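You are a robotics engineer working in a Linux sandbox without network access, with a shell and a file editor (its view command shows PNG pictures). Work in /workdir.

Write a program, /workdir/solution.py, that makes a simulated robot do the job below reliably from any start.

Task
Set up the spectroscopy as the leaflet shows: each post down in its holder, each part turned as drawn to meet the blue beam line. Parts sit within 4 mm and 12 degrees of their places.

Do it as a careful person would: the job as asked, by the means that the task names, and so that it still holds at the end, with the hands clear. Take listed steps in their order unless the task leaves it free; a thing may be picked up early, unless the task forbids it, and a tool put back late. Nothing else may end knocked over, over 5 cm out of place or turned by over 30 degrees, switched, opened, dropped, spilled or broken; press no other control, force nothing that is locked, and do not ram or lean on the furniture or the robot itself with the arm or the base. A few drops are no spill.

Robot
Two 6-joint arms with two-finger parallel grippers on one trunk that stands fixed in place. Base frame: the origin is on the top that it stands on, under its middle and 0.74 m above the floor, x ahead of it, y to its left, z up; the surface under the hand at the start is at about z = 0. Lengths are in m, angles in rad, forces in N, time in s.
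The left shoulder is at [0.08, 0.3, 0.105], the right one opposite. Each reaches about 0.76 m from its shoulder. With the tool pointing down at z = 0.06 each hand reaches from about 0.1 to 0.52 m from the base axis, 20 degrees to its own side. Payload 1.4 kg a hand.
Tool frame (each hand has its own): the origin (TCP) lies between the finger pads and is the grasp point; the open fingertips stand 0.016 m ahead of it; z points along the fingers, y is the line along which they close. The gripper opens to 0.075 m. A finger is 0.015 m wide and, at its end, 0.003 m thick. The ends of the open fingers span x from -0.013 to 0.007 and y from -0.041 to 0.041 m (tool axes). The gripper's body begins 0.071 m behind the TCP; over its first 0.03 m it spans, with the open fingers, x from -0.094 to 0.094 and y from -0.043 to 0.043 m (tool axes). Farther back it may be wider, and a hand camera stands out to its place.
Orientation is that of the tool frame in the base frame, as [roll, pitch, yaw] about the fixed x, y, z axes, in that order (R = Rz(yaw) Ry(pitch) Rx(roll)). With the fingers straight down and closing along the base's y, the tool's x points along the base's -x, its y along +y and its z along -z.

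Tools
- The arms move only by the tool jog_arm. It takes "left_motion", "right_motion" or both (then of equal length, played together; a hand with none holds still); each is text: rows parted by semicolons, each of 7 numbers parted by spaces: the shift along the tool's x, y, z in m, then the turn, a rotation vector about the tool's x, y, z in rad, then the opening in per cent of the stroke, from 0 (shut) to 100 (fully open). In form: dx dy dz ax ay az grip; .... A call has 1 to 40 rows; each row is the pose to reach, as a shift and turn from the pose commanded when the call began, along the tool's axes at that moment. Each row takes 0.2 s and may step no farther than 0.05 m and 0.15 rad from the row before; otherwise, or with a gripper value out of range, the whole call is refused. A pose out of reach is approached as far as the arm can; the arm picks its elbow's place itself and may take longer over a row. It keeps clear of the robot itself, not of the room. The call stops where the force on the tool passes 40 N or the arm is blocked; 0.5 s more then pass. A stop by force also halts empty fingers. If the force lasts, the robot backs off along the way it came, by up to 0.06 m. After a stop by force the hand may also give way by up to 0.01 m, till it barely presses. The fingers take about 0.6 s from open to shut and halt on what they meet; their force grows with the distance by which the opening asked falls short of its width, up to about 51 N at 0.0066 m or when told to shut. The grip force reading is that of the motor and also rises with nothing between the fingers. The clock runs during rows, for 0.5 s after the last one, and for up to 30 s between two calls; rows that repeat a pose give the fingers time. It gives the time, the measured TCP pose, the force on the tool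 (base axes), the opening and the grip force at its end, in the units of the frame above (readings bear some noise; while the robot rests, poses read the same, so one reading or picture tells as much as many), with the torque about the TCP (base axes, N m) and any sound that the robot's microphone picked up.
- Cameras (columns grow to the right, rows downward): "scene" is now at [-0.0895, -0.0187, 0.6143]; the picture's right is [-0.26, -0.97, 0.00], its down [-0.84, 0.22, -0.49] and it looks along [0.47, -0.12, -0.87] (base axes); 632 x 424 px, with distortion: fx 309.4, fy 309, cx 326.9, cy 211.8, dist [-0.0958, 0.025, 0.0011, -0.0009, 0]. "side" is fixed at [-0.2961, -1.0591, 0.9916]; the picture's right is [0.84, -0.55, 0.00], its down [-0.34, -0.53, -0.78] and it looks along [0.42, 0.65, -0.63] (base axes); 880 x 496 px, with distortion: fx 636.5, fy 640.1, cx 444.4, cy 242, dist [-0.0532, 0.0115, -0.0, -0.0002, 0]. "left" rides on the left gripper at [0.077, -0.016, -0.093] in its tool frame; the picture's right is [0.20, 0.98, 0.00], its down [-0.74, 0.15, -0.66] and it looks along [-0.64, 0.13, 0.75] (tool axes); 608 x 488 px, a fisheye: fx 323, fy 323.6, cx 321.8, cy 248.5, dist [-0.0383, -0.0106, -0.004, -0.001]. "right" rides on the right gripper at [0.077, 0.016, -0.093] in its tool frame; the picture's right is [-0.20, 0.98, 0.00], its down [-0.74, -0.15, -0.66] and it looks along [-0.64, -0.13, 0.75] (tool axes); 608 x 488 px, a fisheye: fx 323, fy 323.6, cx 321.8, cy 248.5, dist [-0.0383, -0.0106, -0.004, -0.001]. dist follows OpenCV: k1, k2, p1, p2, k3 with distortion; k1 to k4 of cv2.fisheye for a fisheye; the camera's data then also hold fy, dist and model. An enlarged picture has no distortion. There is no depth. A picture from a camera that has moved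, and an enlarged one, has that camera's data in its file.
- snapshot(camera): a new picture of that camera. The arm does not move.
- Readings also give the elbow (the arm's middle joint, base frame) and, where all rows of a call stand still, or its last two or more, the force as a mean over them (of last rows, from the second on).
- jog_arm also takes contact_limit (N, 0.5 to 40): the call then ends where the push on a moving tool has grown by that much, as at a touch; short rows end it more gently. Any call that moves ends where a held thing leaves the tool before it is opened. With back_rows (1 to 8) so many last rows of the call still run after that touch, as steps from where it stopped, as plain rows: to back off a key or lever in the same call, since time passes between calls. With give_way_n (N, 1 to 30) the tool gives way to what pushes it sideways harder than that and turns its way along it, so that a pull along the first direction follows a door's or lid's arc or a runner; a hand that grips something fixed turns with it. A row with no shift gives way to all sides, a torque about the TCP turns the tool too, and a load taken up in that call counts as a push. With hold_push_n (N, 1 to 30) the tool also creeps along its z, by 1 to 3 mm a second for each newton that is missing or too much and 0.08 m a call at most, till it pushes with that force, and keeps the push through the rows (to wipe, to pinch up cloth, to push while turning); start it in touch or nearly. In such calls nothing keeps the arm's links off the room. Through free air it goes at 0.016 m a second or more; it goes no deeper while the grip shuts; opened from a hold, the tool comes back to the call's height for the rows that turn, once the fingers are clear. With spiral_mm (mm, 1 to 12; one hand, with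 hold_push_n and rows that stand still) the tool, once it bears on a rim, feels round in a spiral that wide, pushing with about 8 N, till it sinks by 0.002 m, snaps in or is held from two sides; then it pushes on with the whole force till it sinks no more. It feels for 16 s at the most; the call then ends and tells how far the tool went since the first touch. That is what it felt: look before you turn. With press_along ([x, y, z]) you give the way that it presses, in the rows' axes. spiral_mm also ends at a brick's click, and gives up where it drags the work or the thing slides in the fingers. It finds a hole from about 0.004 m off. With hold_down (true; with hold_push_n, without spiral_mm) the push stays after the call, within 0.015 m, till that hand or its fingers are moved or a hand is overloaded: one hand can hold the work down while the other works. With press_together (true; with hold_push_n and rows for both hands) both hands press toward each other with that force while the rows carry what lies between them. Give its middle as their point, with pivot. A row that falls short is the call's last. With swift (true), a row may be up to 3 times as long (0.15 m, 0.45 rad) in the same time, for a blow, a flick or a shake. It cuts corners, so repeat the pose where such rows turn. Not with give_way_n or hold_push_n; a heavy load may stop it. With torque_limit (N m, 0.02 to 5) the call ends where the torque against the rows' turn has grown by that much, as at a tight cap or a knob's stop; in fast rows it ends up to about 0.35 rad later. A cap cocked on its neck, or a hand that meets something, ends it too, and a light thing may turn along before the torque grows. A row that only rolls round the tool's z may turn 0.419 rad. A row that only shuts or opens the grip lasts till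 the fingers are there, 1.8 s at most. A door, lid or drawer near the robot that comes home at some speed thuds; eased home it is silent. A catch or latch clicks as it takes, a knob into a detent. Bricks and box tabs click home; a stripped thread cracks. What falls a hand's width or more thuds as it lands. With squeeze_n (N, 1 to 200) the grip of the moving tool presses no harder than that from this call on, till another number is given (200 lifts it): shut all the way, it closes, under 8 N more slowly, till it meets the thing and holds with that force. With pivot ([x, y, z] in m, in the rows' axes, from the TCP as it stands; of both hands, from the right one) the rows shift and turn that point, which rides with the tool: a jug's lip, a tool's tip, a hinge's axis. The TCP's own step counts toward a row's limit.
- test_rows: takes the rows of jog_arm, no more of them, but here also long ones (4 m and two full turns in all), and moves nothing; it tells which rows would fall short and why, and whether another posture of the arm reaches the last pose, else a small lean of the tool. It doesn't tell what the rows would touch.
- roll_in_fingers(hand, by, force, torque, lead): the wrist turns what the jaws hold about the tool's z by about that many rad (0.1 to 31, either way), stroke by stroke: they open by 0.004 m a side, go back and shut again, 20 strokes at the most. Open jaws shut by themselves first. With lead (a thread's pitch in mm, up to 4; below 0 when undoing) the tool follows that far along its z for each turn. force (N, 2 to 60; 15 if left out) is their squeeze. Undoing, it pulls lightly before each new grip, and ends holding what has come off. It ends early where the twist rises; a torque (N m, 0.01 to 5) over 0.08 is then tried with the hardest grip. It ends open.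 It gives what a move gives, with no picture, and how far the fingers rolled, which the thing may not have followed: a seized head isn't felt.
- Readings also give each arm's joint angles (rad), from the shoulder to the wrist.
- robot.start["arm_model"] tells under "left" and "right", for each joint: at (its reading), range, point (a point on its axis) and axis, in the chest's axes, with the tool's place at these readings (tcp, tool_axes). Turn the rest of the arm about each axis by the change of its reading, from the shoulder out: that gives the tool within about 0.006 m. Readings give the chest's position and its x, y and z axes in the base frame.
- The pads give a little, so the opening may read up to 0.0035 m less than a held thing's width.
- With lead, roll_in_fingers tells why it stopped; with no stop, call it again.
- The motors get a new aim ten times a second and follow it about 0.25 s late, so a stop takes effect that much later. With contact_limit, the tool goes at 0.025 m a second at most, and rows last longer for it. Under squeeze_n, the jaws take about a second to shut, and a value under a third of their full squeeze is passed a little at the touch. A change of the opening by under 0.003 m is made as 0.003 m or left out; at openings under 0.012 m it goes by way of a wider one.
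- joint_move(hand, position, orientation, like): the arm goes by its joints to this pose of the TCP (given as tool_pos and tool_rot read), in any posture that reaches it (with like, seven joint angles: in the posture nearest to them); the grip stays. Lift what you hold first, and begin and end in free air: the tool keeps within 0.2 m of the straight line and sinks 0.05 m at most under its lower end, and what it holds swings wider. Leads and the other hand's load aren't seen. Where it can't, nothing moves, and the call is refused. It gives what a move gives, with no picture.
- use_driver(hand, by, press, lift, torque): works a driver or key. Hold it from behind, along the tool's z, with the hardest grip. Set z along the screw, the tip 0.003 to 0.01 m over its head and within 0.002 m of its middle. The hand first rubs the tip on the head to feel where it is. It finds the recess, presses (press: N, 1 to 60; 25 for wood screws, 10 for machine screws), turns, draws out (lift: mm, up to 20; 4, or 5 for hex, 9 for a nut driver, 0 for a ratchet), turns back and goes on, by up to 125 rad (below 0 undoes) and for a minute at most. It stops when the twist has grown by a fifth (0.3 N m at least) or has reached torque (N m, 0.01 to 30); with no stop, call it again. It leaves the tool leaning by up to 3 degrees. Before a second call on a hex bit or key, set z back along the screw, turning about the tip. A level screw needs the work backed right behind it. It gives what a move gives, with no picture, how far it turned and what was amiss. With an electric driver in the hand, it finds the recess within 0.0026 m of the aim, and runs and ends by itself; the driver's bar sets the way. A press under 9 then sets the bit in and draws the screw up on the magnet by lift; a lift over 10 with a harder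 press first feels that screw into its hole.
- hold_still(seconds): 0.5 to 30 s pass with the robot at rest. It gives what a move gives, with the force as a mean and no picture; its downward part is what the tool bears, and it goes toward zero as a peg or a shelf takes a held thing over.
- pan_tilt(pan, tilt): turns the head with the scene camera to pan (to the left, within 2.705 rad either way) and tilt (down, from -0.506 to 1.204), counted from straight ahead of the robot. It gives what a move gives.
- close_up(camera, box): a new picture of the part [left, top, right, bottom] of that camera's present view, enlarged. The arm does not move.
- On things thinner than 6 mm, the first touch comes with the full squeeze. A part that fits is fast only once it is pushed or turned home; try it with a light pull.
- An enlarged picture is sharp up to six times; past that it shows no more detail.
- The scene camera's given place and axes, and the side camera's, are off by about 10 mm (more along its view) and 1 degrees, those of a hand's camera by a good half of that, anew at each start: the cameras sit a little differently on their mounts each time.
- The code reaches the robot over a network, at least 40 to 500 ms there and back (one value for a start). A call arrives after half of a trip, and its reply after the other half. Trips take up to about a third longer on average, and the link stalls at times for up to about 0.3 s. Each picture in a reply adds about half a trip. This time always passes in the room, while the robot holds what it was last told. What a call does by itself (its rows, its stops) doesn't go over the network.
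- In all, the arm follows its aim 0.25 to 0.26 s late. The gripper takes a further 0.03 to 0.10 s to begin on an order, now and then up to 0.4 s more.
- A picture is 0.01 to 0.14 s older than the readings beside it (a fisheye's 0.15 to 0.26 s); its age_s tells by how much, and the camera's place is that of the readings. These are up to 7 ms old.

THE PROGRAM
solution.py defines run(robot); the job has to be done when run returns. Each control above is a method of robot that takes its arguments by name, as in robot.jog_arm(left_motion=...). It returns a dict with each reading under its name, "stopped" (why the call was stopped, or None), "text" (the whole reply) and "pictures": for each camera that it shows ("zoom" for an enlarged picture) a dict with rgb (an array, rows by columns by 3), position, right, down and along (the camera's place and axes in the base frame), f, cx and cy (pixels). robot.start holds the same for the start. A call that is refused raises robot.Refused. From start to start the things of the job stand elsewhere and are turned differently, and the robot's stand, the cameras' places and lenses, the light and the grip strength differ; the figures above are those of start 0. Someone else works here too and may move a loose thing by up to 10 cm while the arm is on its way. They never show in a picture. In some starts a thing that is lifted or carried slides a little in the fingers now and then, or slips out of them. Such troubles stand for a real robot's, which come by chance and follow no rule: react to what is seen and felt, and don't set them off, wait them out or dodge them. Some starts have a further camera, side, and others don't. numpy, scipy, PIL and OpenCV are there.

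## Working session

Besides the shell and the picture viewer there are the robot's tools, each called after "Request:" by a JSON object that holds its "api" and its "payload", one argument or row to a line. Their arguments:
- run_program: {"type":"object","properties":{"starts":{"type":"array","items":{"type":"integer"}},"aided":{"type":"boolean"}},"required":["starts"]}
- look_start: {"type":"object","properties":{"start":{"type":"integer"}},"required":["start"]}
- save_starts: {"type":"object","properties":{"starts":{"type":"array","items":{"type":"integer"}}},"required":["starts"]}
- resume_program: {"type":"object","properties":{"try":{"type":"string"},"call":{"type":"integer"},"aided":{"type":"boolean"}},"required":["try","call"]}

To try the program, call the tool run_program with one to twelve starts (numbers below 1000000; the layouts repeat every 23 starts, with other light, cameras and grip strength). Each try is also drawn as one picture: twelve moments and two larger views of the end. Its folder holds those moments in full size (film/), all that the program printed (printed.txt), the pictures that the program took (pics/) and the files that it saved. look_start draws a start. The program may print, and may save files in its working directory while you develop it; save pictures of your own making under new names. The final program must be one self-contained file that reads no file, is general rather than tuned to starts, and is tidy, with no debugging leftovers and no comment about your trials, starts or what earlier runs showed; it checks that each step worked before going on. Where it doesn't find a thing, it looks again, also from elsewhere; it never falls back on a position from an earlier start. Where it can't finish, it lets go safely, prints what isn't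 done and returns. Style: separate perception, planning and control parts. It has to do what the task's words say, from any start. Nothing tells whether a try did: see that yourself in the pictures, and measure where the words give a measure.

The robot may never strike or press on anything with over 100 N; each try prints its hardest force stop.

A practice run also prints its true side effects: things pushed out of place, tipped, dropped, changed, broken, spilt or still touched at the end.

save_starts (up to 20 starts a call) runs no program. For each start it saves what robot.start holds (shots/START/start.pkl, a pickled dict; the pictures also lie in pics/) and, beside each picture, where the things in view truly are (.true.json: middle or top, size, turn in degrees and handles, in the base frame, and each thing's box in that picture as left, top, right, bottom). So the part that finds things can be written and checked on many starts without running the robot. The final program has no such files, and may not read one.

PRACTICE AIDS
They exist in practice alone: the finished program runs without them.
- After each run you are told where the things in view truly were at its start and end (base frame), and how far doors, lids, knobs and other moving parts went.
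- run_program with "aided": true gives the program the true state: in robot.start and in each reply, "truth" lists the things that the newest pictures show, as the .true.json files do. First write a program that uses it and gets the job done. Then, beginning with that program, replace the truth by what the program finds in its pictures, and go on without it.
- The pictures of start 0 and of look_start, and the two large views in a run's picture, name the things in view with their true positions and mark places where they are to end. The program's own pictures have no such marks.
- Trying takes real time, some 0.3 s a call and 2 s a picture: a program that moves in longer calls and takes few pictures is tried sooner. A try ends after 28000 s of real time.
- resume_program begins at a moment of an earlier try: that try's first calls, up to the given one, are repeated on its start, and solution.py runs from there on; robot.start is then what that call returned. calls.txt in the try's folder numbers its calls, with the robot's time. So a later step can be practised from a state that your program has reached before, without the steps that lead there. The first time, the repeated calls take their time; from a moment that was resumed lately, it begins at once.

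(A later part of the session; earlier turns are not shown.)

```bash
cd /workdir; cat src/space.py src/plan.py
```

```text
from arm import *
#--
# ======================================================================
# Planning, part 1: free space and paths
# ======================================================================

PARK = np.array([0, -0.8, 1.85, 0.55, 1.57, -1.3])
ROOMY = 25 * MM
ABOVE_ALL = 0.13
# So high may the furniture beyond the table's ends be.
NEIGHBOUR_HEIGHT = 0.125


def borne(gaps):
    """Gaps to what bears a part count for more, as they are well known and a touch does no harm."""
    return 3 * gaps + 2 * MM


class Space:
    """What one arm has to keep clear of, with the other arm parked."""

    def __init__(self, world, arm, other, ignored=(), carriers=()):
        self.arm, self.carriers = arm, carriers
        self.things = world.things(but=[*ignored, arm.held, *world.feet])
        feet = [FOOT_BALLS + (*one.chain.base, 0) for one in (arm, other)]
        self.own_foot, self.others = feet[0], np.r_[POLE_BALLS, feet[1], other.balls(PARK)]
        places = np.array([thing.centre for thing in world.parts + world.stands] + [(0.52, 0, 0)])
        self.ends = np.array(world.ends) + (-0.02, 0.02)
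        self.low = np.array([-0.45, min(-0.52, places[:, 1].min() - 0.19)])
        self.high = np.array([max(0.66, places[:, 0].max() + 0.07), max(0.52, places[:, 1].max() + 0.19)])

    def room(self, balls):
        """Clearance, up to ROOMY, of each set of balls (sets, balls, 4)."""
        centres, radii = balls[..., :3].reshape(-1, 3), balls[..., 3].ravel()
        room = np.minimum(centres[:, :2] - self.low, self.high - centres[:, :2]).min(1) + ROOMY / 2
        beside = np.minimum(centres[:, 1] - self.ends[0], self.ends[1] - centres[:, 1])
        room = np.minimum(room, np.maximum(beside, centres[:, 2] - NEIGHBOUR_HEIGHT))
        room = np.minimum(np.minimum(room - radii, borne(centres[:, 2] - radii)), ROOMY)
        squares, low, high = (centres ** 2).sum(1), centres.min(0) - radii.max(), centres.max(0) + radii.max()
        for thing in self.things:
            centre, reach = thing.centre, thing.shape.radius + ROOMY
            if np.all((centre + reach > low) & (centre - reach < high)):
                near = np.flatnonzero(squares - 2 * centres @ centre + centre @ centre < (reach + radii) ** 2)
                gaps = thing.shape.distances(apply(inverse(thing.pose), centres[near])) - radii[near]
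                room[near] = np.minimum(room[near], borne(gaps) if thing in self.carriers else gaps)
        return room.reshape(balls.shape[:2]).min(1)

    def gaps(self, q, opening, load=None):
        """At joint angles (n, 6): the gaps to things, to the robot itself and to the table's top.

        A load is given as points in the tool frame."""
        arm = self.arm
        balls, guard = hand_balls(opening, arm.model.sign), guard_balls(opening, arm.model.sign)
        if load is not None:
            load = np.c_[load, np.full(len(load), 1.5 * MM)]
            balls, guard = np.r_[balls, load], np.r_[guard, load[:18]]
        hand, links = moved_balls(arm.correction @ arm.model.tool(q), balls), arm_balls(arm.chain, q)
        guard = moved_balls(arm.chain.forward(q), guard)
        own = [ball_gaps(np.concatenate([guard, links], 1), self.others), ball_gaps(guard, self.own_foot),
               ball_gaps(guard, links[:, :8])]
        return np.array([np.minimum(self.room(hand), self.room(links[:, 1:])), np.min(own, axis=0),
                         (hand[..., 2] - hand[..., 3]).min(1)])

    def clearance(self, q, opening, load=None):
        return self.gaps(q, opening, load)[:2].min(0)

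    def raised(self, q, height):
        """Joint angles with the arm swung up at the shoulder."""
        reach = np.linalg.norm((self.arm.chain.forward(q)[:3, 3] - self.arm.chain.base)[:2])
        return q - np.eye(6)[1] * height / max(reach, 0.25)

    def hoisted(self, q, height, outward=0.0):
        """Joint angles with the wrist higher, the hand leaning no more than it has to."""
        chain, tool = self.arm.chain, self.arm.chain.forward(q)
        shift = Z * height + outward * unit((tool[:3, 3] - chain.base) * (1, 1, 0))
        return np.clip(chain.solve(shifted(tool, shift))[0], *self.arm.model.limits(0.06))

    def detours(self, start, goal, random):
        """Lists of joint angles to go by, the short and plain ones first."""
        heights = (0, 0.05), (0.05, 0), (0.05, 0.05), (0.04, 0.1), (0.1, 0.04), (0.1, 0.1), (0.15, 0.15), (0.22, 0.22)
        plain = [[]] + [[lift(start, a), lift(goal, b)] for lift in (self.raised, self.hoisted) for a, b in heights]
        yield from sorted(plain, key=lambda vias: np.abs(np.diff([start, *vias, goal], axis=0)).max(1).sum())
        model = self.arm.model
        for k in range(160):
            ends = []
            for q in (start, goal):
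                height, back = random.uniform(0.02, 0.2), random.uniform(0, 0.07)
                backed = model.solve(model.tool(q) @ pose(-Z * back))
                ends.append([backed[0]] * int(backed[1] > 0.03 and k % 3 == 0))
                q = ends[-1][0] if ends[-1] else q
                ends[-1].append(self.hoisted(q, height, random.normal() * 0.05) if random.random() < 0.6
                                else self.raised(q, height))
            middle = ((ends[0][-1] + ends[1][-1]) / 2 if k % 2 else PARK) + random.normal(size=6) * 0.35
            yield ends[0] + [np.clip(middle, *model.limits(0.1))] * (k % 4 != 0) + ends[1][::-1]

    def route(self, goal, random):
        """Corners of a free path to the given joint angles, above all loose parts except near its ends."""
        arm = self.arm
        load = None if arm.held is None else apply(arm.hold, arm.held.shape.hull_points)
        opening, ends = max(arm.opening, arm.width), np.array([arm.aim, goal])
        end_gaps, end_places = self.gaps(ends, opening, load), arm.model.tool(ends)[:, None, :3, 3]
        best, best_lack = None, np.inf
        for number, vias in enumerate(self.detours(*ends, random)):
            corners = np.array([arm.aim, *vias, goal])
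            path = np.concatenate([np.linspace(a, b, int(np.abs(b - a).max() / 0.04) + 4)
                                   for a, b in zip(corners, corners[1:])])
            tools = arm.model.tool(path)
            margins = arm.model.solve(tools)[1]
            if margins.min() < min(0.04, *margins[[0, -1]]) - 0.005:
                continue
            away = tools[:, :3, 3] - end_places
            far, aside = np.linalg.norm(away, axis=2), np.linalg.norm(away[..., :2], axis=2)
            wanted = (end_gaps[..., None] - MM + np.array([0.15 * far, 0.15 * far, 0.9 * aside - 0.01])).min(1)
            lacks = np.minimum(wanted, [[18 * MM], [30 * MM], [ABOVE_ALL]]) - self.gaps(path, opening, load)
            lack = (lacks.max(1) * (1, 0.5, 0.12)).max()
            if lack < best_lack and (lack > 10 * MM or arm.permits(path)):
                best, best_lack = corners[1:], lack
            if best_lack <= (0.5 * MM if number < 16 else 4 * MM):
                break
        trace('route', number, best_lack)
        if best_lack > 10 * MM:
            raise Barred("there is no free path")
        return best

    def viewpoints(self, target, distances, count, random):
        """Joint angles, far apart, from which the hand's camera sees a point of the table."""
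        arm, size = self.arm, 6000
        chain, offset = arm.chain, target - arm.chain.base
        q = random.uniform((-0.8, -0.7, 0.5, 1.9, 0.95, -1.9), (0.8, 1.1, 2.4, 3.4, 2.2, 1.9), (size, 6))
        q[:, 0] += chain.sense * np.arctan2(offset[1], max(offset[0], 0.1))
        q[:, 3] -= q[:, 1] + q[:, 2]
        tools = arm.model.tool(q)
        cameras = tools @ arm.model.camera
        sight = target - cameras[:, :3, 3]
        distance, local = np.linalg.norm(sight, axis=1), (unit(sight)[:, None] @ cameras[:, :3, :3])[:, 0]
        cost = (np.linalg.norm(local - (0, -0.2, 0.98), axis=1) * 2 + unit(sight)[:, 2]
                + 8 * np.abs(distance - np.clip(distance, *distances)))
        cost[arm.model.solve(tools)[1] < 0.1] = np.inf
        order = np.argsort(cost)[:600]
        order = order[np.all(self.gaps(q[order], STROKE).T > (20 * MM, 35 * MM, ABOVE_ALL + 0.02), axis=1)][:60]
        chosen = list(order[:1])
        while 0 < len(chosen) < min(count, len(order)):
            apart = np.linalg.norm((q[order, None] - q[chosen]) * (2, 1.5, 1.5, 1.5, 1.5, 0.5), axis=2).min(1)
            chosen.append(order[np.argmax(apart - cost[order])])
        return list(q[chosen])


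def ball_gaps(balls, others):
    """Least gap between each set of balls (sets, n, 4) and other balls, one set of them or one for each."""
    a, b = balls[..., :3], others[..., :3]
    squares = (a * a).sum(-1)[..., None] + (b * b).sum(-1)[..., None, :] - 2 * a @ np.swapaxes(b, -1, -2)
    return (np.sqrt(np.abs(squares)) - balls[:, :, None, 3] - others[..., None, :, 3]).min((1, 2))
from space import *
#--
# ======================================================================
# Planning, part 2: grasps, and the transfers that take a part to its place
# ======================================================================

BACK = 38 * MM
TIGHT = 2.5 * MM
TRANSFER_COST = 3.0
FEW_DIRECTIONS, MANY_DIRECTIONS = 24, 72
# How much wider than a part the fingers open, and where on their pads they take it, each with its cost.
SLACKS = ((16 * MM, 0.0), (8 * MM, 1.0))
PAD_POINTS = ((PAD, 0.0), (np.array([-0.5, 0, 11]) * MM, 0.9), (np.array([0.5, 0, 14.5]) * MM, 3.0))


class Grasp:
    """A pose of the tool in a part's frame. The part's own shape leaves the fingers so much slack."""

    def __init__(self, tool, width, slack, cost):
        self.tool, self.width, self.slack, self.cost = tool, width, slack, cost


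@lru_cache(maxsize=None)
def grasps_of(kind, count):
    """Every way to bring the fingers to one of a kind's grips, from so many directions round each.

    Only the finer choice has those that come from under a part which usually stands."""
    grasps, shape = [], kind.shape
    from_under = count > FEW_DIRECTIONS or not kind.has_post or not kind.stands

    def is_clear(tool, balls):
        centres = apply(tool, balls[:, :3])
        near = np.all(np.abs(centres - shape.middle) < shape.high - shape.middle + 1.2 * balls[:, 3:] + MM, axis=1)
        return not near.any() or (shape.distances(centres[near]) - 1.2 * balls[near, 3]).min() > MM

    def is_flat(point, axis, width, along):
        faces = point - 6 * MM * along + np.outer(SIGNS, axis) * width / 2
        return shape.depths(faces).min(1).max() < 0.7 * MM

    for point, axis, width, cost in kind.grips:
        shut = hand_balls(width + 3 * MM, 0)
        sweeps = [np.concatenate([hand_balls(width + slack * share, 0) - (0, 0, back, 0) for share in (0.6, 1)
                                  for back in (0, 7 * MM, 15 * MM, 25 * MM, BACK)]) for slack, _ in SLACKS]
        astray = np.concatenate([finger_balls(width + 8 * MM) + (x * MM, 0, z * MM, 0)
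                                 for x, z in ((-3, 0), (3, 0), (0, 4))])
        first = unit(np.cross(axis, X if abs(axis[0]) < 0.9 else Y))
        directions = [turn(axis * 2 * np.pi * k / count) @ first for k in range(count)]
        for closing, along in ((sign * axis, direction) for sign in SIGNS for direction in directions):
            axes = np.c_[np.cross(closing, along), closing, along]
            for pad, surcharge in PAD_POINTS[:2 + is_flat(point, axis, width, along)]:
                tool = pose(point - axes @ pad, axes)
                if (along[2] < 0.3 or from_under) and is_clear(tool, shut):
                    slack = next((slack for (slack, _), sweep in zip(SLACKS, sweeps) if is_clear(tool, sweep)), None)
                    surcharge += 4 * (kind.has_post and kind.stands and not is_clear(tool, astray))
                    grasps += [Grasp(tool, width, slack, cost + surcharge)] if slack else []
    return grasps


class Place:
    """A pose in which a part may be left: in a holder (by number), on carriers, or loose."""

    def __init__(self, where, cost=0.0, holder=None, carriers=(), final=False):
        self.pose, self.cost, self.holder, self.carriers, self.final = where, cost, holder, carriers, final
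        self.lift = 41 * MM if holder is not None else 30 * MM


class Rating:
    """What each grasp costs each arm at a place: to hold the part there (0), and to lift it too (1).

    Till an entry is checked for room, its cost is the least that it could be."""

    def __init__(self, place, count):
        self.place, self.costs = place, np.full((2, 2, count), np.inf)
        self.q, self.openings = np.zeros((3, 2, count, 6), np.float32), np.zeros((2, count))
        self.checked, self.batch = np.zeros((2, count), bool), 8


class Transfer:
    """One grasp of one arm takes a part from place to place, or swings it round in its holder."""

    def __init__(self, arm, grasp, source, target, openings, cost=0.0, swing=None):
        self.arm, self.grasp, self.source, self.target = arm, grasp, source, target
        self.openings, self.cost, self.swing = openings, cost, swing


def holder_of(world, part):
    """Number of the holder that a part's post is in, or None."""
    local = inverse(world.board) @ part.pose
    distances = np.linalg.norm(HOLDERS - local[:2, 3], axis=1)
    inside = distances.min() < 5 * MM and local[2, 2] > 0.98 and local[2, 3] < HOLDER_TOP - 5 * MM
    return int(distances.argmin()) if part.kind.has_post and inside else None


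def in_holder(world, number, yaw):
    return world.board @ pose((*HOLDERS[number], HOLDER_FLOOR), turn(Z * yaw))


class Planner:
    """Finds the cheapest chain of transfers that brings one part to one of its goals.

    Shunned are tool poses (arm, pose, cost) at which something went wrong before. Ignored things count as absent."""

    def __init__(self, world, arms, space_of, part, grasps, shunned, ignored=()):
        self.world, self.arms, self.space_of, self.part = world, arms, space_of, part
        self.grasps, self.shunned, self.ignored = list(grasps), shunned, [part, *ignored]
        self.bearer = next((arm for arm in arms if arm.held is part), None)
        if self.bearer:
            self.grasps.append(Grasp(inverse(self.bearer.hold), self.bearer.grasp.width, self.bearer.grasp.slack, 0.0))
        self.tools, self.widths, self.slacks, self.own_costs = (
            np.array([getattr(grasp, name) for grasp in self.grasps]) for name in ("tool", "width", "slack", "cost"))
        self.start = self.rate(Place(part.pose, holder=None if self.bearer else holder_of(world, part),
                                     carriers=world.under(part)))
        self.riders = [rider for rider in world.riders(part) if rider not in ignored]
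        if self.riders:
            self.start.costs[1] = np.inf
        if self.bearer:
            self.start.costs[:], self.start.checked[:] = np.inf, True
            self.start.costs[1, arms.index(self.bearer), -1] = 0

    def rate(self, place):
        """Rates the grasps at a place by reach, by lean and by how flatly the camera looks."""
        rating, tools = Rating(place, len(self.grasps)), place.pose @ self.tools
        tips = np.array([(x, y, 15.5, 0) for x in (-5.3, 6.6) for y in (-1, 1)]) * MM
        heights = [moved_balls(tools, balls)[..., 2] - balls[:, 3] for balls in (tips, HAND_CORNERS)]
        floor = BOARD_TOP if place.holder is not None else 0.0
        numbers = np.flatnonzero((heights[0].min(1) - np.abs(tools[:, 2, 1]) * self.widths / 2 > floor)
                                 & (heights[1].min(1) > floor) & (tools[:, 2, 2] < -0.07))
        tools = tools[numbers]
        for side, arm in enumerate(self.arms):
            q, margins = arm.solve(np.array([tools, tools @ pose(-Z * BACK), pose(Z * place.lift) @ tools]))
            margins = np.minimum.accumulate(np.where(np.abs(q - q[0]).max(2) < 0.8, margins, -1))[1:]
            lean = np.arccos(-tools[:, 2, 2].clip(-1, 1))
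            cost = (lean / 0.9) ** 2 + self.own_costs[numbers] / 2
            cost += 2 * ramp(lean, 0.7, 1.3) * (place.holder is not None)
            cost += 1.2 * ramp(tools[:, 2, :3] @ unit(arm.model.camera[:3, 3] - PAD), 0.65, 0.25)
            for tool, surcharge in ((tool, surcharge) for other, tool, surcharge in self.shunned if other is arm):
                apart = np.linalg.norm((tools - tool)[:, :3] / (0.6, 0.6, 0.6, 0.03), axis=(1, 2))
                cost = cost + surcharge * np.exp(-apart ** 2)
            rating.q[:, side, numbers] = q
            rating.costs[:, side, numbers] = np.where(margins > 0.03, cost + 1.5 * ramp(margins, 0.15, 0.03), np.inf)
        return rating

    def check(self, rating, side, order):
        """Adds the cost of lacking room and sight to a batch of an arm's grasps, taken in this order."""
        numbers = order[~rating.checked[side, order] & np.isfinite(rating.costs[0, side, order])][:rating.batch]
        rating.checked[side, numbers], rating.batch = True, min(2 * rating.batch, 128)
        arm, place = self.arms[side], rating.place
        space, least = self.space_of(arm, self.ignored, place.carriers), np.full((2, len(numbers)), np.inf)
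        lens, tools, widths = arm.model.camera[:3, 3], place.pose @ self.tools[numbers], self.widths[numbers]
        shut = np.zeros(len(numbers))
        for width in np.unique(widths):
            shut[widths == width] = space.room(moved_balls(tools[widths == width], finger_balls(width)))
        for slack, surcharge in SLACKS:
            openings = np.minimum(widths + slack, STROKE)
            worth = (self.slacks[numbers] >= slack) & (least[1] > surcharge + 0.5)
            for opening in np.unique(openings[worth]):
                some = np.flatnonzero(worth & (openings == opening))
                taken, backed, lifted = rating.q[:, side, numbers[some]].astype(float)
                q = np.r_[np.linspace(taken, backed, 4), [lifted]].reshape(-1, 6)
                room, own = np.minimum.accumulate(space.gaps(q, opening)[:2].reshape(2, 5, -1), axis=1)[:, -2:]
                room = np.minimum(room, shut[some])
                costs = 5 * ramp(room, 15 * MM, TIGHT) ** 2 + 5 * ramp(own, 25 * MM, 4 * MM) ** 2 + surcharge
                costs += 14 * ramp(room, TIGHT, MM) + 14 * ramp(own, 4 * MM, -MM)
                costs[(room < MM) | (own < -MM)] = np.inf
                better = (costs[1] < least[1, some]) | (np.isinf(least[1, some]) & (costs[0] < least[0, some]))
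                least[:, some[better]], rating.openings[side, numbers[some[better]]] = costs[:, better], opening
        sight = np.array([(*(lens + share * (PAD - lens)), (4 + 10 * share) * MM) for share in (0.25, 0.4, 0.55, 0.7)])
        least += 4 * ramp(space.room(moved_balls(tools, sight)), 0, -10 * MM)
        if place.holder is not None or place.final:
            cameras = arm.model.tool(rating.q[2, side, numbers].astype(float)) @ arm.model.camera
            sights = apply(self.world.board, DOTS) - cameras[:, None, :3, 3]
            dots = ((unit(sights) @ cameras[:, :3, 2:3])[..., 0] > 0.8).sum(1)
            least += 2 * ramp(dots, 25, 5)
        rating.costs[:, side, numbers] += least

    def cost_of_picking(self):
        while True:
            costs = self.start.costs[1]
            side, number = np.unravel_index(np.argmin(costs), costs.shape)
            if self.start.checked[side, number] or np.isinf(costs[side, number]):
                return costs[side, number]
            self.check(self.start, side, np.argsort(costs[side], kind="stable"))

    def links(self, source, ratings):
        """The best transfer from a rated place to each of the others: (target, cost, costs, ratings passed, swing)."""
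        for target in ratings:
            yield target, source.costs[1] + target.costs[1], [source, target], None
        ring = [rating for rating in ratings if rating.place.holder == source.place.holder is not None]
        for sign in SIGNS:
            swings = [(sign * (heading(r.place.pose) - heading(source.place.pose)) + 0.01) % (2 * np.pi) - 0.01
                      for r in ring]
            passed, last_swing, worst = [source], 0.0, source.costs[0]
            for swing, target in sorted(zip(swings, ring), key=lambda pair: pair[0]):
                if swing - last_swing > 0.6:
                    break
                steady = np.abs(target.q[0] - passed[-1].q[0]).max(2) < 1.0
                worst = np.where(steady, np.maximum(worst, target.costs[0]), np.inf)
                passed, last_swing = passed + [target], swing
                yield target, source.costs[0] + worst + 0.2 * swing - 1.0, passed, sign * swing

    def shortest(self, ratings, limit):
        """Cost and links of the cheapest chain by the ratings as they stand."""
        chains, done = {self.start: (0.0, [])}, set()
        to_come = TRANSFER_COST - 1 + min(rating.costs[0].min() for rating in ratings if rating.place.final), 0.0
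        while len(done) < len(chains):
            source = min((r for r in chains if r not in done), key=lambda r: chains[r][0] + to_come[r.place.final])
            cost, chain = chains[source]
            if source.place.final:
                return cost, chain
            done.add(source)
            for target, costs, passed, swing in self.links(source, ratings):
                total = cost + TRANSFER_COST + costs.min() + target.place.cost
                if total + to_come[target.place.final] < limit and total < chains.get(target, (np.inf,))[0]:
                    chains[target] = (total, chain + [(costs, passed, swing)])
        return np.inf, []

    def cheapest(self, ratings, limit=60.0):
        """Checks the room along the cheapest chain till one holds. Gives its cost and its transfers."""
        while True:
            cost, chain = self.shortest(ratings, limit)
            transfers, sure = [], True
            for costs, passed, swing in chain:
                side, number = np.unravel_index(np.argmin(costs), costs.shape)
                for rating in passed:
                    if not rating.checked[side, number]:
                        self.check(rating, side, np.argsort(costs[side], kind="stable"))
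                        sure = False
                ends = passed[0], passed[-1]
                transfers.append(Transfer(self.arms[side], self.grasps[number], *(end.place for end in ends),
                                          [end.openings[side, number] for end in ends], costs[side, number], swing))
            if sure:
                return cost, transfers

    def is_free(self, place, margin):
        points, holder = apply(place.pose, self.part.shape.hull_points), place.holder
        passed = [self.world.plate, *self.ignored, *self.riders, *place.carriers]
        return all(thing.shape.distances(apply(inverse(thing.pose), points)).min() > margin
                   for thing in self.world.things(but=passed + ([] if holder is None else [self.world.holders[holder]]))
                   if np.linalg.norm(thing.centre - points[0]) < thing.shape.radius + 0.15)

    def holder_places(self, number, yaws, cost):
        places = [Place(in_holder(self.world, number, yaw), cost, number) for yaw in yaws]
        return [place for place in places if self.is_free(place, 3 * MM)]

    def table_spots(self):
        """Free spots of the table, among the things that are known to stand on it."""
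        things, kind = self.world.things(but=[self.part]), self.part.kind
        hull = ConvexHull([thing.centre[:2] for thing in things + [self.part]] + self.world.trodden).equations
        spots, chosen = grid_over(((0.15, 0.55), (-0.6, 0.6)), 0.02), []
        spots = spots[(spots[:, :2] @ hull[:, :2].T + hull[:, 2]).max(1) < 0]
        room = np.min([thing.shape.distances(apply(inverse(thing.pose), spots + Z * z)) for thing in things
                       for z in (0.02, 0.07)], axis=0)
        room = np.minimum(room - kind.shape.radius, 0.05)
        for wish in [self.part.centre] + [(x, y * s, 0) for x, y in ((0.25, 0.05), (0.35, 0.35)) for s in SIGNS]:
            apart = np.min([np.linalg.norm(spots - other, axis=1) for other in chosen + [Z]], axis=0)
            chosen.append(spots[np.argmax(room - 0.15 * np.linalg.norm(spots - wish, axis=1) - (apart < 0.08))])
        return chosen

    def table_places(self):
        """Places on the table, with the part lying as it does or, by a quarter turn at most, nearer to its usual way.

        To lay down a part that stands on its post is costly, and to balance it on its post is the last resort."""
        shape, kind, up = self.part.shape, self.part.kind, self.part.pose[2, :3]
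        rests = [rest @ twin[:3, :3] for rest in kind.usual_rests + kind.other_rests for twin in kind.symmetries]
        steady = [rest for rest in rests if not kind.has_post or rest[2, 2] < 0.9]
        present = max(steady, key=lambda rest: rest[2] @ up)
        usual = kind.usual_rests[0] if not kind.has_post or not kind.stands else present
        between = max(steady, key=lambda rest: min(rest[2] @ up, rest[2] @ kind.usual_rests[0][2]))
        chosen = [usual] if kind.name == "cell" and abs(up[0]) < 0.5 else [present, between, usual]
        chosen += [np.eye(3)] * (kind.has_post and kind.stands)
        chosen = [rest for k, rest in enumerate(chosen) if all(rest[2] @ other[2] < 0.99 for other in chosen[:k])]
        poses = [pose(spot - rotation @ shape.middle * (1, 1, 0) - Z * lowest(shape, pose(rotation=rotation)), rotation)
                 for spot in self.table_spots() for rotation in (spin @ rest for rest in chosen for spin in spins(8))]
        places = [Place(where, 1.5 + kind.has_post * (10.0 if where[2, 2] > 0.9 else 4.5 * (up[2] > 0.9)))
                  for where in poses]
        return [place for place in places if self.is_free(place, 10 * MM) and PLATE.distances(
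            apply(inverse(self.world.board) @ place.pose, shape.hull_points) * (1, 1, 0) + Z * 0.015).min() > 5 * MM]

    def spare_places(self, barred=None):
        """Places to leave the part in for a while: empty holders other than the barred one, and the table."""
        taken = [barred] + [holder_of(self.world, part) for part in self.world.parts if not part.held]
        numbers = [number for number in range(len(HOLDERS)) if number not in taken and self.part.kind.has_post]
        return [place for number in numbers
                for place in self.holder_places(number, np.arange(6) * np.pi / 3, 1.0)] + self.table_places()

    def leave(self, places):
        """Transfers that bring the part to any one of the places."""
        ratings = [self.rate(Place(p.pose, p.cost, p.holder, p.carriers, final=True)) for p in places]
        transfers = self.cheapest(ratings)[1] if places else []
        for transfer in transfers:
            transfer.target = next(place for place in places if place.pose is transfer.target.pose)
        return transfers

    def plan(self, goals, thorough):
        """Cost and transfers to one of the goals, by way of other places only where that pays."""
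        if not self.is_free(goals[0], MM):
            return np.inf, []
        ratings, own = [self.rate(goal) for goal in goals], goals[0].holder
        best = self.cheapest(ratings)
        if own is not None and (best[0] > TRANSFER_COST + 5 or self.start.place.holder == own):
            yaw = heading(inverse(self.world.board) @ goals[0].pose)
            yaws = [yaw + k * np.pi / 6 for k in range(12) if k % (12 // self.part.kind.fold)]
            ratings += [self.rate(place) for place in self.holder_places(own, yaws, 0.0)]
            best = self.cheapest(ratings)
        if thorough and best[0] > 2 * TRANSFER_COST + 6 and np.isfinite(self.start.costs[1]).any():
            ratings += [self.rate(place) for place in self.spare_places(own)]
            best = self.cheapest(ratings, min(best[0] + 0.01, 60.0))
        return best
```

```bash
cd /workdir; cat src/geom.py src/body.py src/view.py | cut -c1-130; grep -n "#\|\"\"\"" src/kin.py src/shape.py
```

```text
from functools import cached_property, lru_cache
import numpy as np
import cv2
from scipy.optimize import least_squares
from scipy.spatial import ConvexHull, cKDTree
from scipy.spatial.transform import Rotation
def trace(*a,**k): HOOK[0](*a,**k)
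HOOK=[lambda *a,**k:None]
#--
# ======================================================================
# What can go wrong
# ======================================================================

class Trouble(Exception):
    """A step did not go as planned. Trying it the same way again counts as costlier by so much."""

    cost = 2.0


class Barred(Trouble):
    """The arm can't get to a pose."""

    cost = 8.0


class Changed(Trouble):
    """Things are not as they were when the step was planned."""

    cost = 0.3


class BoardInDoubt(Trouble):
    """The breadboard may not be where it was."""

    cost = 1.0


class Lost(Trouble):
    """A part is not where it was thought to be."""

    def __init__(self, part, how):
        super().__init__(f"the {part.kind.name} {how}")
        self.part = part


# ======================================================================
# Geometry: poses are 4 x 4 matrices, lengths in m, angles in rad
# ======================================================================

MM = 0.001
X, Y, Z = np.eye(3)


def unit(v):
    v = np.asarray(v, float)
    return v / (np.linalg.norm(v, axis=-1, keepdims=True) + 1e-12)


def turn(vector):
    """Rotation matrix of a rotation vector."""
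    return cv2.Rodrigues(np.asarray(vector, float).reshape(3, 1))[0]


def turn_vector(rotation):
    return Rotation.from_matrix(rotation[:3, :3]).as_rotvec()


def turn_between(a, b):
    """Smallest rotation that takes direction a to direction b."""
    axis = np.cross(a, b)
    if np.linalg.norm(axis) < 1e-9 and np.dot(a, b) < 0:
        return turn(np.pi * unit(np.cross(a, X if abs(a[0]) < 0.9 else Y)))
    return turn(unit(axis) * np.arctan2(np.linalg.norm(axis), np.dot(a, b)))


def angle_between(a, b):
    return float(np.arctan2(np.linalg.norm(np.cross(a, b)), np.dot(a, b)))


def spins(count, whole=2 * np.pi):
    """Rotations about z, evenly spread."""
    return [turn(Z * whole * k / count) for k in range(count)]


def wrap(angle, period=2 * np.pi):
    return (angle + period / 2) % period - period / 2


def pose(position=(0, 0, 0), rotation=None):
    result = np.eye(4)
    result[:3, 3] = position
    if rotation is not None:
        result[:3, :3] = rotation
    return result


def inverse(p):
    return pose(-p[:3, :3].T @ p[:3, 3], p[:3, :3].T)


def nudge(vector):
    """Pose of a shift and a rotation vector, given as six numbers."""
    return pose(vector[:3], turn(vector[3:6]))


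def apply(p, points):
    return np.asarray(points) @ p[:3, :3].T + p[:3, 3]


def shifted(p, shift):
    return pose(p[:3, 3] + shift, p[:3, :3])


def turned_about(p, point, rotation):
    """Pose p, turned about a point of the frame that it is given in."""
    return pose(point + rotation @ (p[:3, 3] - point), rotation @ p[:3, :3])


def heading(p):
    return float(np.arctan2(p[1, 0], p[0, 0]))


def gap(a, b):
    """Distance and angle between two poses."""
    return (float(np.linalg.norm(a[:3, 3] - b[:3, 3])),
            float(np.linalg.norm(turn_vector(a[:3, :3].T @ b[:3, :3]))))


def blend(a, b, share):
    return pose(a[:3, 3] + share * (b[:3, 3] - a[:3, 3]),
                a[:3, :3] @ turn(share * turn_vector(a[:3, :3].T @ b[:3, :3])))
from parts import *
from kin import *
#--
# ======================================================================
# The robot's body: the hand in its tool frame, and balls that cover an arm
# ======================================================================

STROKE = 75 * MM
PAD = np.array([-2, 0, 7]) * MM
# Sections of a finger in mm: z, the x of its slanted edge, its inner and its outer y.
FINGER_SECTIONS = np.array([(15.5, -5.3, 0, 2.5), (-11.7, -29, 1.1, 7.45), (-50, -63, 2.8, 23.7), (-71, -70, 3, 26)])
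FINGER_FRONT = 6.6


def finger_pieces(sign, opening=0.0):
    sections = [[(x, sign * (y + opening / MM / 2), z) for x in (far, FINGER_FRONT) for y in (inner, outer)]
                for z, far, inner, outer in FINGER_SECTIONS]
    return [solid(a + b, "black") for a, b in zip(sections, sections[1:])]


def finger_points():
    points = []
    for z in (15.5, 11, 6, 0, -6, -12, -21, -31, -41, -51, -61, -71):
        far, inner, outer = (np.interp(-z, -FINGER_SECTIONS[:, 0], column) for column in FINGER_SECTIONS.T[1:])
        count = int((FINGER_FRONT - far) / (7 - 0.15 * z)) + 2
        points += [(x, y, z) for x in np.linspace(far, FINGER_FRONT, count) for y in (inner, outer)]
    return np.array(points) * MM


FINGERS = {sign: Shape(finger_pieces(sign), spacing=10 * MM) for sign in SIGNS}
FINGER_POINTS = finger_points()
PALM_BALLS = np.array([(x, y, -86, 17) for x in np.linspace(-80, -7, 5) for y in np.linspace(-31, 31, 4)]
                      + [(-44, 0, -120, 38), (-44, 0, -160, 40)]) * MM
CAMERA_BALLS = np.array([(85, -18, -106, 22), (62, -14, -107, 15), (42, -10, -109, 15), (20, -5, -115, 15)]) * MM
HAND_CORNERS = np.array([(x, y, -61, 14) for x in (-82, -5) for y in (-20, 20)] + [(85, 0, -106, 22)]) * MM
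HAND_GUARD = np.array([(-77, -23, -74, 21), (-78, 11, -87, 23), (-44, -22, -85, 15), (-36, 25, -86, 18),
                       (-12, -24, -78, 15), (-10, 27, -77, 18), (-46, 0, -121, 29), (-46, 0, -150, 29),
                       (86, -19, -109, 16), (45, -13, -99, 15)]) * MM
FINGER_GUARD = np.array([(5, 1, 13, 3), (-8, 0, 10, 6), (0, 1, -10, 9), (-25, 5, -16, 9), (0, 8, -31, 10),
                         (-83, 14, -61, 15), (-51, 1, -59, 26), (-1, 16, -58, 11)]) * MM


def finger_balls(opening):
    """Points on both fingers, as rows of (x, y, z, radius)."""
    points = np.concatenate([(FINGER_POINTS + Y * opening / 2) * (1, sign, 1) for sign in SIGNS])
    return np.c_[points, np.zeros(len(points))]


def hand_balls(opening, sign):
    """Balls that cover the left (1) or the right (-1) hand."""
    roots = [(x, side * (opening / 2 + 0.014), -0.062, 0.013) for x in np.linspace(-0.082, -0.005, 5) for side in SIGNS]
    return np.r_[finger_balls(opening), roots, PALM_BALLS, CAMERA_BALLS * (1, sign, 1, 1)]


def guard_balls(opening, sign):
    """The balls of the left (1) or the right (-1) hand that the robot keeps clear of its own body."""
    finger = FINGER_GUARD + (0, opening / 2, 0, 0)
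    return np.r_[HAND_GUARD * (1, sign, 1, 1), finger, finger * (1, -1, 1, 1)]


def arm_balls(chain, q):
    """Balls (..., n, 4) that cover the links from the shoulder to the wrist."""
    joints = chain.skeleton(q)
    shoulder, elbow, bend, wrist = (joints[..., k, :] for k in range(4))
    normal = unit(np.cross(Z, shoulder - chain.base))
    crank = elbow - 0.058 * np.cross(normal, unit(bend - elbow))
    centres = ([shoulder + share * (elbow - shoulder) for share in np.linspace(0, 1, 8)]
               + [crank + share * (bend - crank) for share in np.linspace(0.1, 1, 7)]
               + [wrist, wrist - 0.055 * np.cross(normal, unit(wrist - bend))])
    radii = np.array([45, 44, 35, 36, 41, 46, 46, 52, 50, 44, 40, 40, 40, 42, 46, 42, 42]) * MM
    centres = np.stack(centres, -2)
    return np.concatenate([centres, np.broadcast_to(radii[:, None], centres.shape[:-1] + (1,))], -1)


def moved_balls(tools, balls):
    """Balls of the tool frame at the tool poses (..., 4, 4)."""
    centres = balls[:, :3] @ np.swapaxes(tools[..., :3, :3], -1, -2) + tools[..., None, :3, 3]
    return np.concatenate([centres, np.broadcast_to(balls[:, 3:], centres.shape[:-1] + (1,))], -1)


# What stands fixed: the head's pole, and each arm's foot with its plate.
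POLE_BALLS = np.array([(-1, 0, 24, 52), (0, 0, 80, 31)] + [(25 - 0.31 * z, 0, z, 22) for z in range(115, 440, 35)]
                      + [(-130, 0, z, 90) for z in (500, 560, 620)]) * MM
FOOT_BALLS = np.array([(-4, 0, 32, 45), (6, 0, 97, 56)] + [(x, y * sign, 43, radius) for sign in SIGNS for x, y, radius
                       in ((21, 90, 16), (-17, 88, 20), (3, 98, 16), (28, 70, 17))]) * MM
ARM_FOOT = Shape([block((-38, 38), (-102, 102), (0, 8), "black"), rod(2, (0, 0), (0, 65), 42, "black", sides=8),
                  rod(2, (0, 0), (65, 145), 58, "black", sides=8)], spacing=20 * MM)
from shape import *
#--
# ======================================================================
# Perception, part 1: pictures and their cameras
# ======================================================================

PLUS, SQUARE = cv2.getStructuringElement(cv2.MORPH_CROSS, (3, 3)), np.ones((5, 5), np.uint8)
# A lens blurs the light itself, so edges lie truest in that, not in the picture's values.
LIGHT = np.linspace(0, 1, 256, dtype=np.float32) ** 2.2 + 0.02


class View:
    """One picture with its lens and the pose of its camera."""

    def __init__(self, picture):
        self.rgb = np.ascontiguousarray(picture["rgb"])
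        self.size = self.rgb.shape[1::-1]
        self.focal = np.array([picture["f"], picture.get("fy", picture["f"])], float)
        self.centre = np.array([picture["cx"], picture["cy"]], float) - 0.5
        self.lens = picture.get("model") if picture.get("dist") is not None else None
        self.dist = np.asarray(picture["dist"], float) if self.lens else None
        left, _, right = np.linalg.svd(np.array([picture[k] for k in ("right", "down", "along")], float).T)
        self.stated = pose(picture["position"], left @ right)
        self.pose, self.on_dots = self.stated, False
        self.open, self.openings = np.full(self.rgb.shape[:2], 255, np.uint8), 0

    def pixels(self, local):
        """Pixels of points given in the camera's frame."""
        x, y, z = local[..., 0], local[..., 1], local[..., 2]
        k = self.dist
        if self.lens == "fisheye":
            r = np.hypot(x, y) + 1e-12
            t = np.minimum(np.arctan2(r, z), 1.45)
            t2 = t * t
            scale = t * (1 + t2 * (k[0] + t2 * (k[1] + t2 * (k[2] + t2 * k[3])))) / r
            x, y = x * scale, y * scale
        else:
            z = np.maximum(z, 1e-3)
            x, y = x / z, y / z
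            if self.lens:
                r2 = np.minimum(x * x + y * y, 4.0)
                scale = 1 + r2 * (k[0] + r2 * (k[1] + r2 * k[4]))
                x, y = (x * scale + 2 * k[2] * x * y + k[3] * (r2 + 2 * x * x),
                        y * scale + k[2] * (r2 + 2 * y * y) + 2 * k[3] * x * y)
        return np.stack([x, y], -1) * self.focal + self.centre

    def project(self, points):
        return self.pixels(apply(inverse(self.pose), points))

    def rays(self, pixels):
        """Unit directions of pixels, in the world."""
        flat = np.asarray(pixels, float).reshape(-1, 1, 2)
        matrix = np.array([[self.focal[0], 0, self.centre[0]], [0, self.focal[1], self.centre[1]], [0, 0, 1]])
        if self.lens == "fisheye":
            xy = cv2.fisheye.undistortPoints(flat, matrix, self.dist)
        else:
            xy = cv2.undistortPointsIter(flat, matrix, self.dist, None, None, (cv2.TERM_CRITERIA_COUNT, 20, 0))
        local = unit(np.c_[xy.reshape(-1, 2), np.ones(len(flat))])
        return (local @ self.pose[:3, :3].T).reshape(np.shape(pixels)[:-1] + (3,))

    def on_level(self, pixels, height):
        """World points at a given height that the pixels show."""
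        rays = self.rays(pixels)
        return self.pose[:3, 3] + rays * ((height - self.pose[2, 3]) / np.minimum(rays[..., 2:], -1e-3))

    def inside(self, pixels, border=2):
        lit = self.lens != "fisheye" or np.linalg.norm(pixels - self.centre, axis=-1) < 1.02 * self.focal[0]
        return lit & np.all((pixels >= border) & (pixels <= np.array(self.size) - 1 - border), axis=-1)

    def scale(self, point):
        """Pixels per metre at a point."""
        return self.focal[0] / np.linalg.norm(point - self.pose[:3, 3], axis=-1)

    @cached_property
    def white(self):
        """The colour of the table's top."""
        width, height = self.size
        grid = np.mgrid[4:width:8, 4:height:8].reshape(2, -1).T
        spots = self.on_level(grid, 0.0)
        on_table = (np.abs(spots[:, 0] - 0.33) < 0.33) & (np.abs(spots[:, 1]) < 0.7)
        colours = sample(layers(self)[0], grid[on_table] if on_table.sum() > 300 else grid) + 1.0
        bright = colours[colours.min(1) >= 0.45 * np.percentile(colours.min(1), 90)]
        unclipped = bright[bright.max(1) < 248] if (bright.max(1) < 248).mean() > 0.05 else bright
        tint = np.median(unclipped / unclipped.mean(1, keepdims=True), axis=0)
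        return tint * np.percentile((colours / tint).max(1), 90)

    def paints(self, colours):
        """How well colours of this picture (rows, columns, 3) fit each of the paints."""
        return paint_fits(np.where(colours.min(2, keepdims=True) > 240, 1, colours / self.white).astype(np.float32))

    def coarse(self, factor):
        return open_maps(self, factor, self.openings)

    def leave_out(self, clouds):
        """From now on, searches pass over the outlines of these clouds of points, and no others."""
        self.open, self.openings = np.full(self.rgb.shape[:2], 255, np.uint8), self.openings + 1
        for cloud in clouds:
            if apply(inverse(self.pose), cloud)[:, 2].min() > 0.01:
                hull = cv2.convexHull(np.clip(self.project(cloud), -3000, 3000).round().astype(np.int32))
                cv2.fillConvexPoly(self.open, hull, 0)
        self.open = cv2.erode(self.open, PLUS)


def shrunk(image, factor):
    return cv2.resize(image, None, fx=1 / factor, fy=1 / factor, interpolation=cv2.INTER_AREA)


@lru_cache(maxsize=5)
def layers(view):
    """A view's smoothed colours, its edge tensor and the level of its grain."""
    return cv2.GaussianBlur(view.rgb, (0, 0), 0.8), *edge_tensor(view.rgb, 1.0)


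@lru_cache(maxsize=44)
def coarse_maps(view, factor):
    """Maps of a view's edges in eight directions and of its paints, that many times smaller."""
    tensor, floor = edge_tensor(shrunk(view.rgb, factor), 0.7)
    lines = []
    for angle in np.arange(8, dtype=np.float32) * np.float32(np.pi / 8):
        strength = np.maximum(across(tensor, np.cos(angle), np.sin(angle)) - floor / 2, 0)
        lines.append(cv2.dilate(strength / (strength + floor + 0.01), PLUS))
    clutter = cv2.GaussianBlur(np.mean(lines, axis=0), (0, 0), 3)
    lines = [cv2.GaussianBlur(line, (0, 0), 0.7) - 0.5 * clutter for line in lines]
    paints = view.paints(shrunk(cv2.GaussianBlur(view.rgb, (0, 0), 0.8), factor))
    return np.array([(120 * layer).astype(np.int8) for layer in (*lines, *paints)])


@lru_cache(maxsize=3)
def open_maps(view, factor, _version):
    """The coarse maps with a border, and blank where the view is left out."""
    return np.pad(coarse_maps(view, factor) * (shrunk(view.open, factor) > 127), ((0, 0), (1, 1), (1, 1)))


def sample(image, pixels):
    """Bilinear values of an image at pixels (..., 2)."""
    flat = np.asarray(pixels, np.float32).reshape(-1, 2)
    grid = np.zeros(((len(flat) // 512 + 1) * 512, 2), np.float32)
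    grid[:len(flat)] = flat
    values = cv2.remap(image, grid.reshape(-1, 512, 2), None, cv2.INTER_LINEAR, borderMode=cv2.BORDER_REPLICATE)
    return values.reshape((-1,) + image.shape[2:])[:len(flat)].reshape(np.shape(pixels)[:-1] + image.shape[2:])


def edge_tensor(rgb, blur):
    """Products of the colour gradients, and the strength up to which an edge may be mere grain."""
    light = cv2.GaussianBlur(LIGHT[rgb], (0, 0), blur)
    level = cv2.GaussianBlur(cv2.dilate(light, SQUARE) + cv2.erode(light, SQUARE), (0, 0), 1.0)
    slopes = (cv2.Scharr(light, -1, *way, scale=blur / 36) / level for way in ((1, 0), (0, 1)))
    dx, dy = (1.5 * slope - 0.5 * slope.mean(2, keepdims=True) for slope in slopes)
    tensor = np.stack([(dx * dx).sum(2), (dx * dy).sum(2), (dy * dy).sum(2)], -1)
    strength = (tensor[..., 0] + tensor[..., 2])[::3, ::3]
    return tensor, 1.5 * float(np.sqrt(np.percentile(np.r_[strength[strength > 1e-9], 0], 40))) + 0.004


def across(tensor, nx, ny):
    """Strength of an edge whose normal is (nx, ny)."""
    normal = tensor[..., 0] * nx * nx + 2 * tensor[..., 1] * nx * ny + tensor[..., 2] * ny * ny
    return np.sqrt(np.maximum(3.5 * normal - 2.5 * (tensor[..., 0] + tensor[..., 2]), 0))


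def ramp(value, start, end):
    return np.clip((value - start) / (end - start), 0, 1)


def paint_fits(colours):
    """How well balanced colours (rows, columns, 3) fit each of the paints, from 0 to 1."""
    hue, saturation, value = cv2.split(cv2.cvtColor(colours, cv2.COLOR_RGB2HSV))
    vivid = ramp(saturation, 0.25, 0.45) * ramp(saturation * value, 0.06, 0.12)
    dark = ramp(value, 0.48, 0.36) * (1 - vivid)
    plain = (1 - dark) * (1 - vivid)
    fits = dict(grey=plain, steel=1 - vivid - 0.5 * dark, glass=plain, black=dark)
    for paint, (low, high) in dict(red=(-20, 5), orange=(13, 40), gold=(30, 55), green=(105, 160),
                                   blue=(200, 235), purple=(255, 295)).items():
        off = np.abs(wrap(hue - (low + high) / 2, 360)) - (high - low) / 2
        fits[paint] = vivid * ramp(off, 7, 0)
    return np.stack([fits[paint] for paint in PAINTS])
src/kin.py:2:#--
src/kin.py:3:# ======================================================================
src/kin.py:4:# Kinematics of one arm
src/kin.py:5:# ======================================================================
src/kin.py:8:    """Base yaw, three pitch joints, a side joint and a roll; sizes come from the arm model."""
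src/kin.py:32:        """Tool poses for joint angles (..., 6)."""
src/kin.py:40:        """Joint angles for tool poses (..., 4, 4), and how far they stay from a stretched or a folded arm."""
src/kin.py:63:        """Shoulder, elbow, wrist joint and wrist centre for joint angles (..., 6)."""
src/shape.py:2:#--
src/shape.py:3:# ======================================================================
src/shape.py:4:# Shapes: unions of convex pieces, with points on their edges and faces
src/shape.py:5:# ======================================================================
src/shape.py:13:    """A box between the given limits in mm, with bevelled edges."""
src/shape.py:22:    """Points in mm round an axis (0, 1 or 2); centre holds the two other coordinates."""
src/shape.py:40:    """A closed line drawn on a face that has the given normal."""
src/shape.py:64:        """Points about 7 mm apart all over the shape, its outermost corners among them."""
src/shape.py:74:        """How far points lie outside each piece (below zero: inside)."""
src/shape.py:119:        """Which of the points the shape hides from an eye (all in its own frame)."""
src/shape.py:131:        """Numbers of the edge points that an eye sees, and which of them lie on a contour."""
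src/shape.py:145:        """Numbers of a few of the edge points and of the face points in sight from about there."""
src/shape.py:156:        """Lower bounds of how far points lie from the shape."""
src/shape.py:163:        """Orientations in which the shape can lie on a flat top, the steadiest first."""
src/shape.py:178:    """About count of the numbers, evenly drawn by weight."""
```

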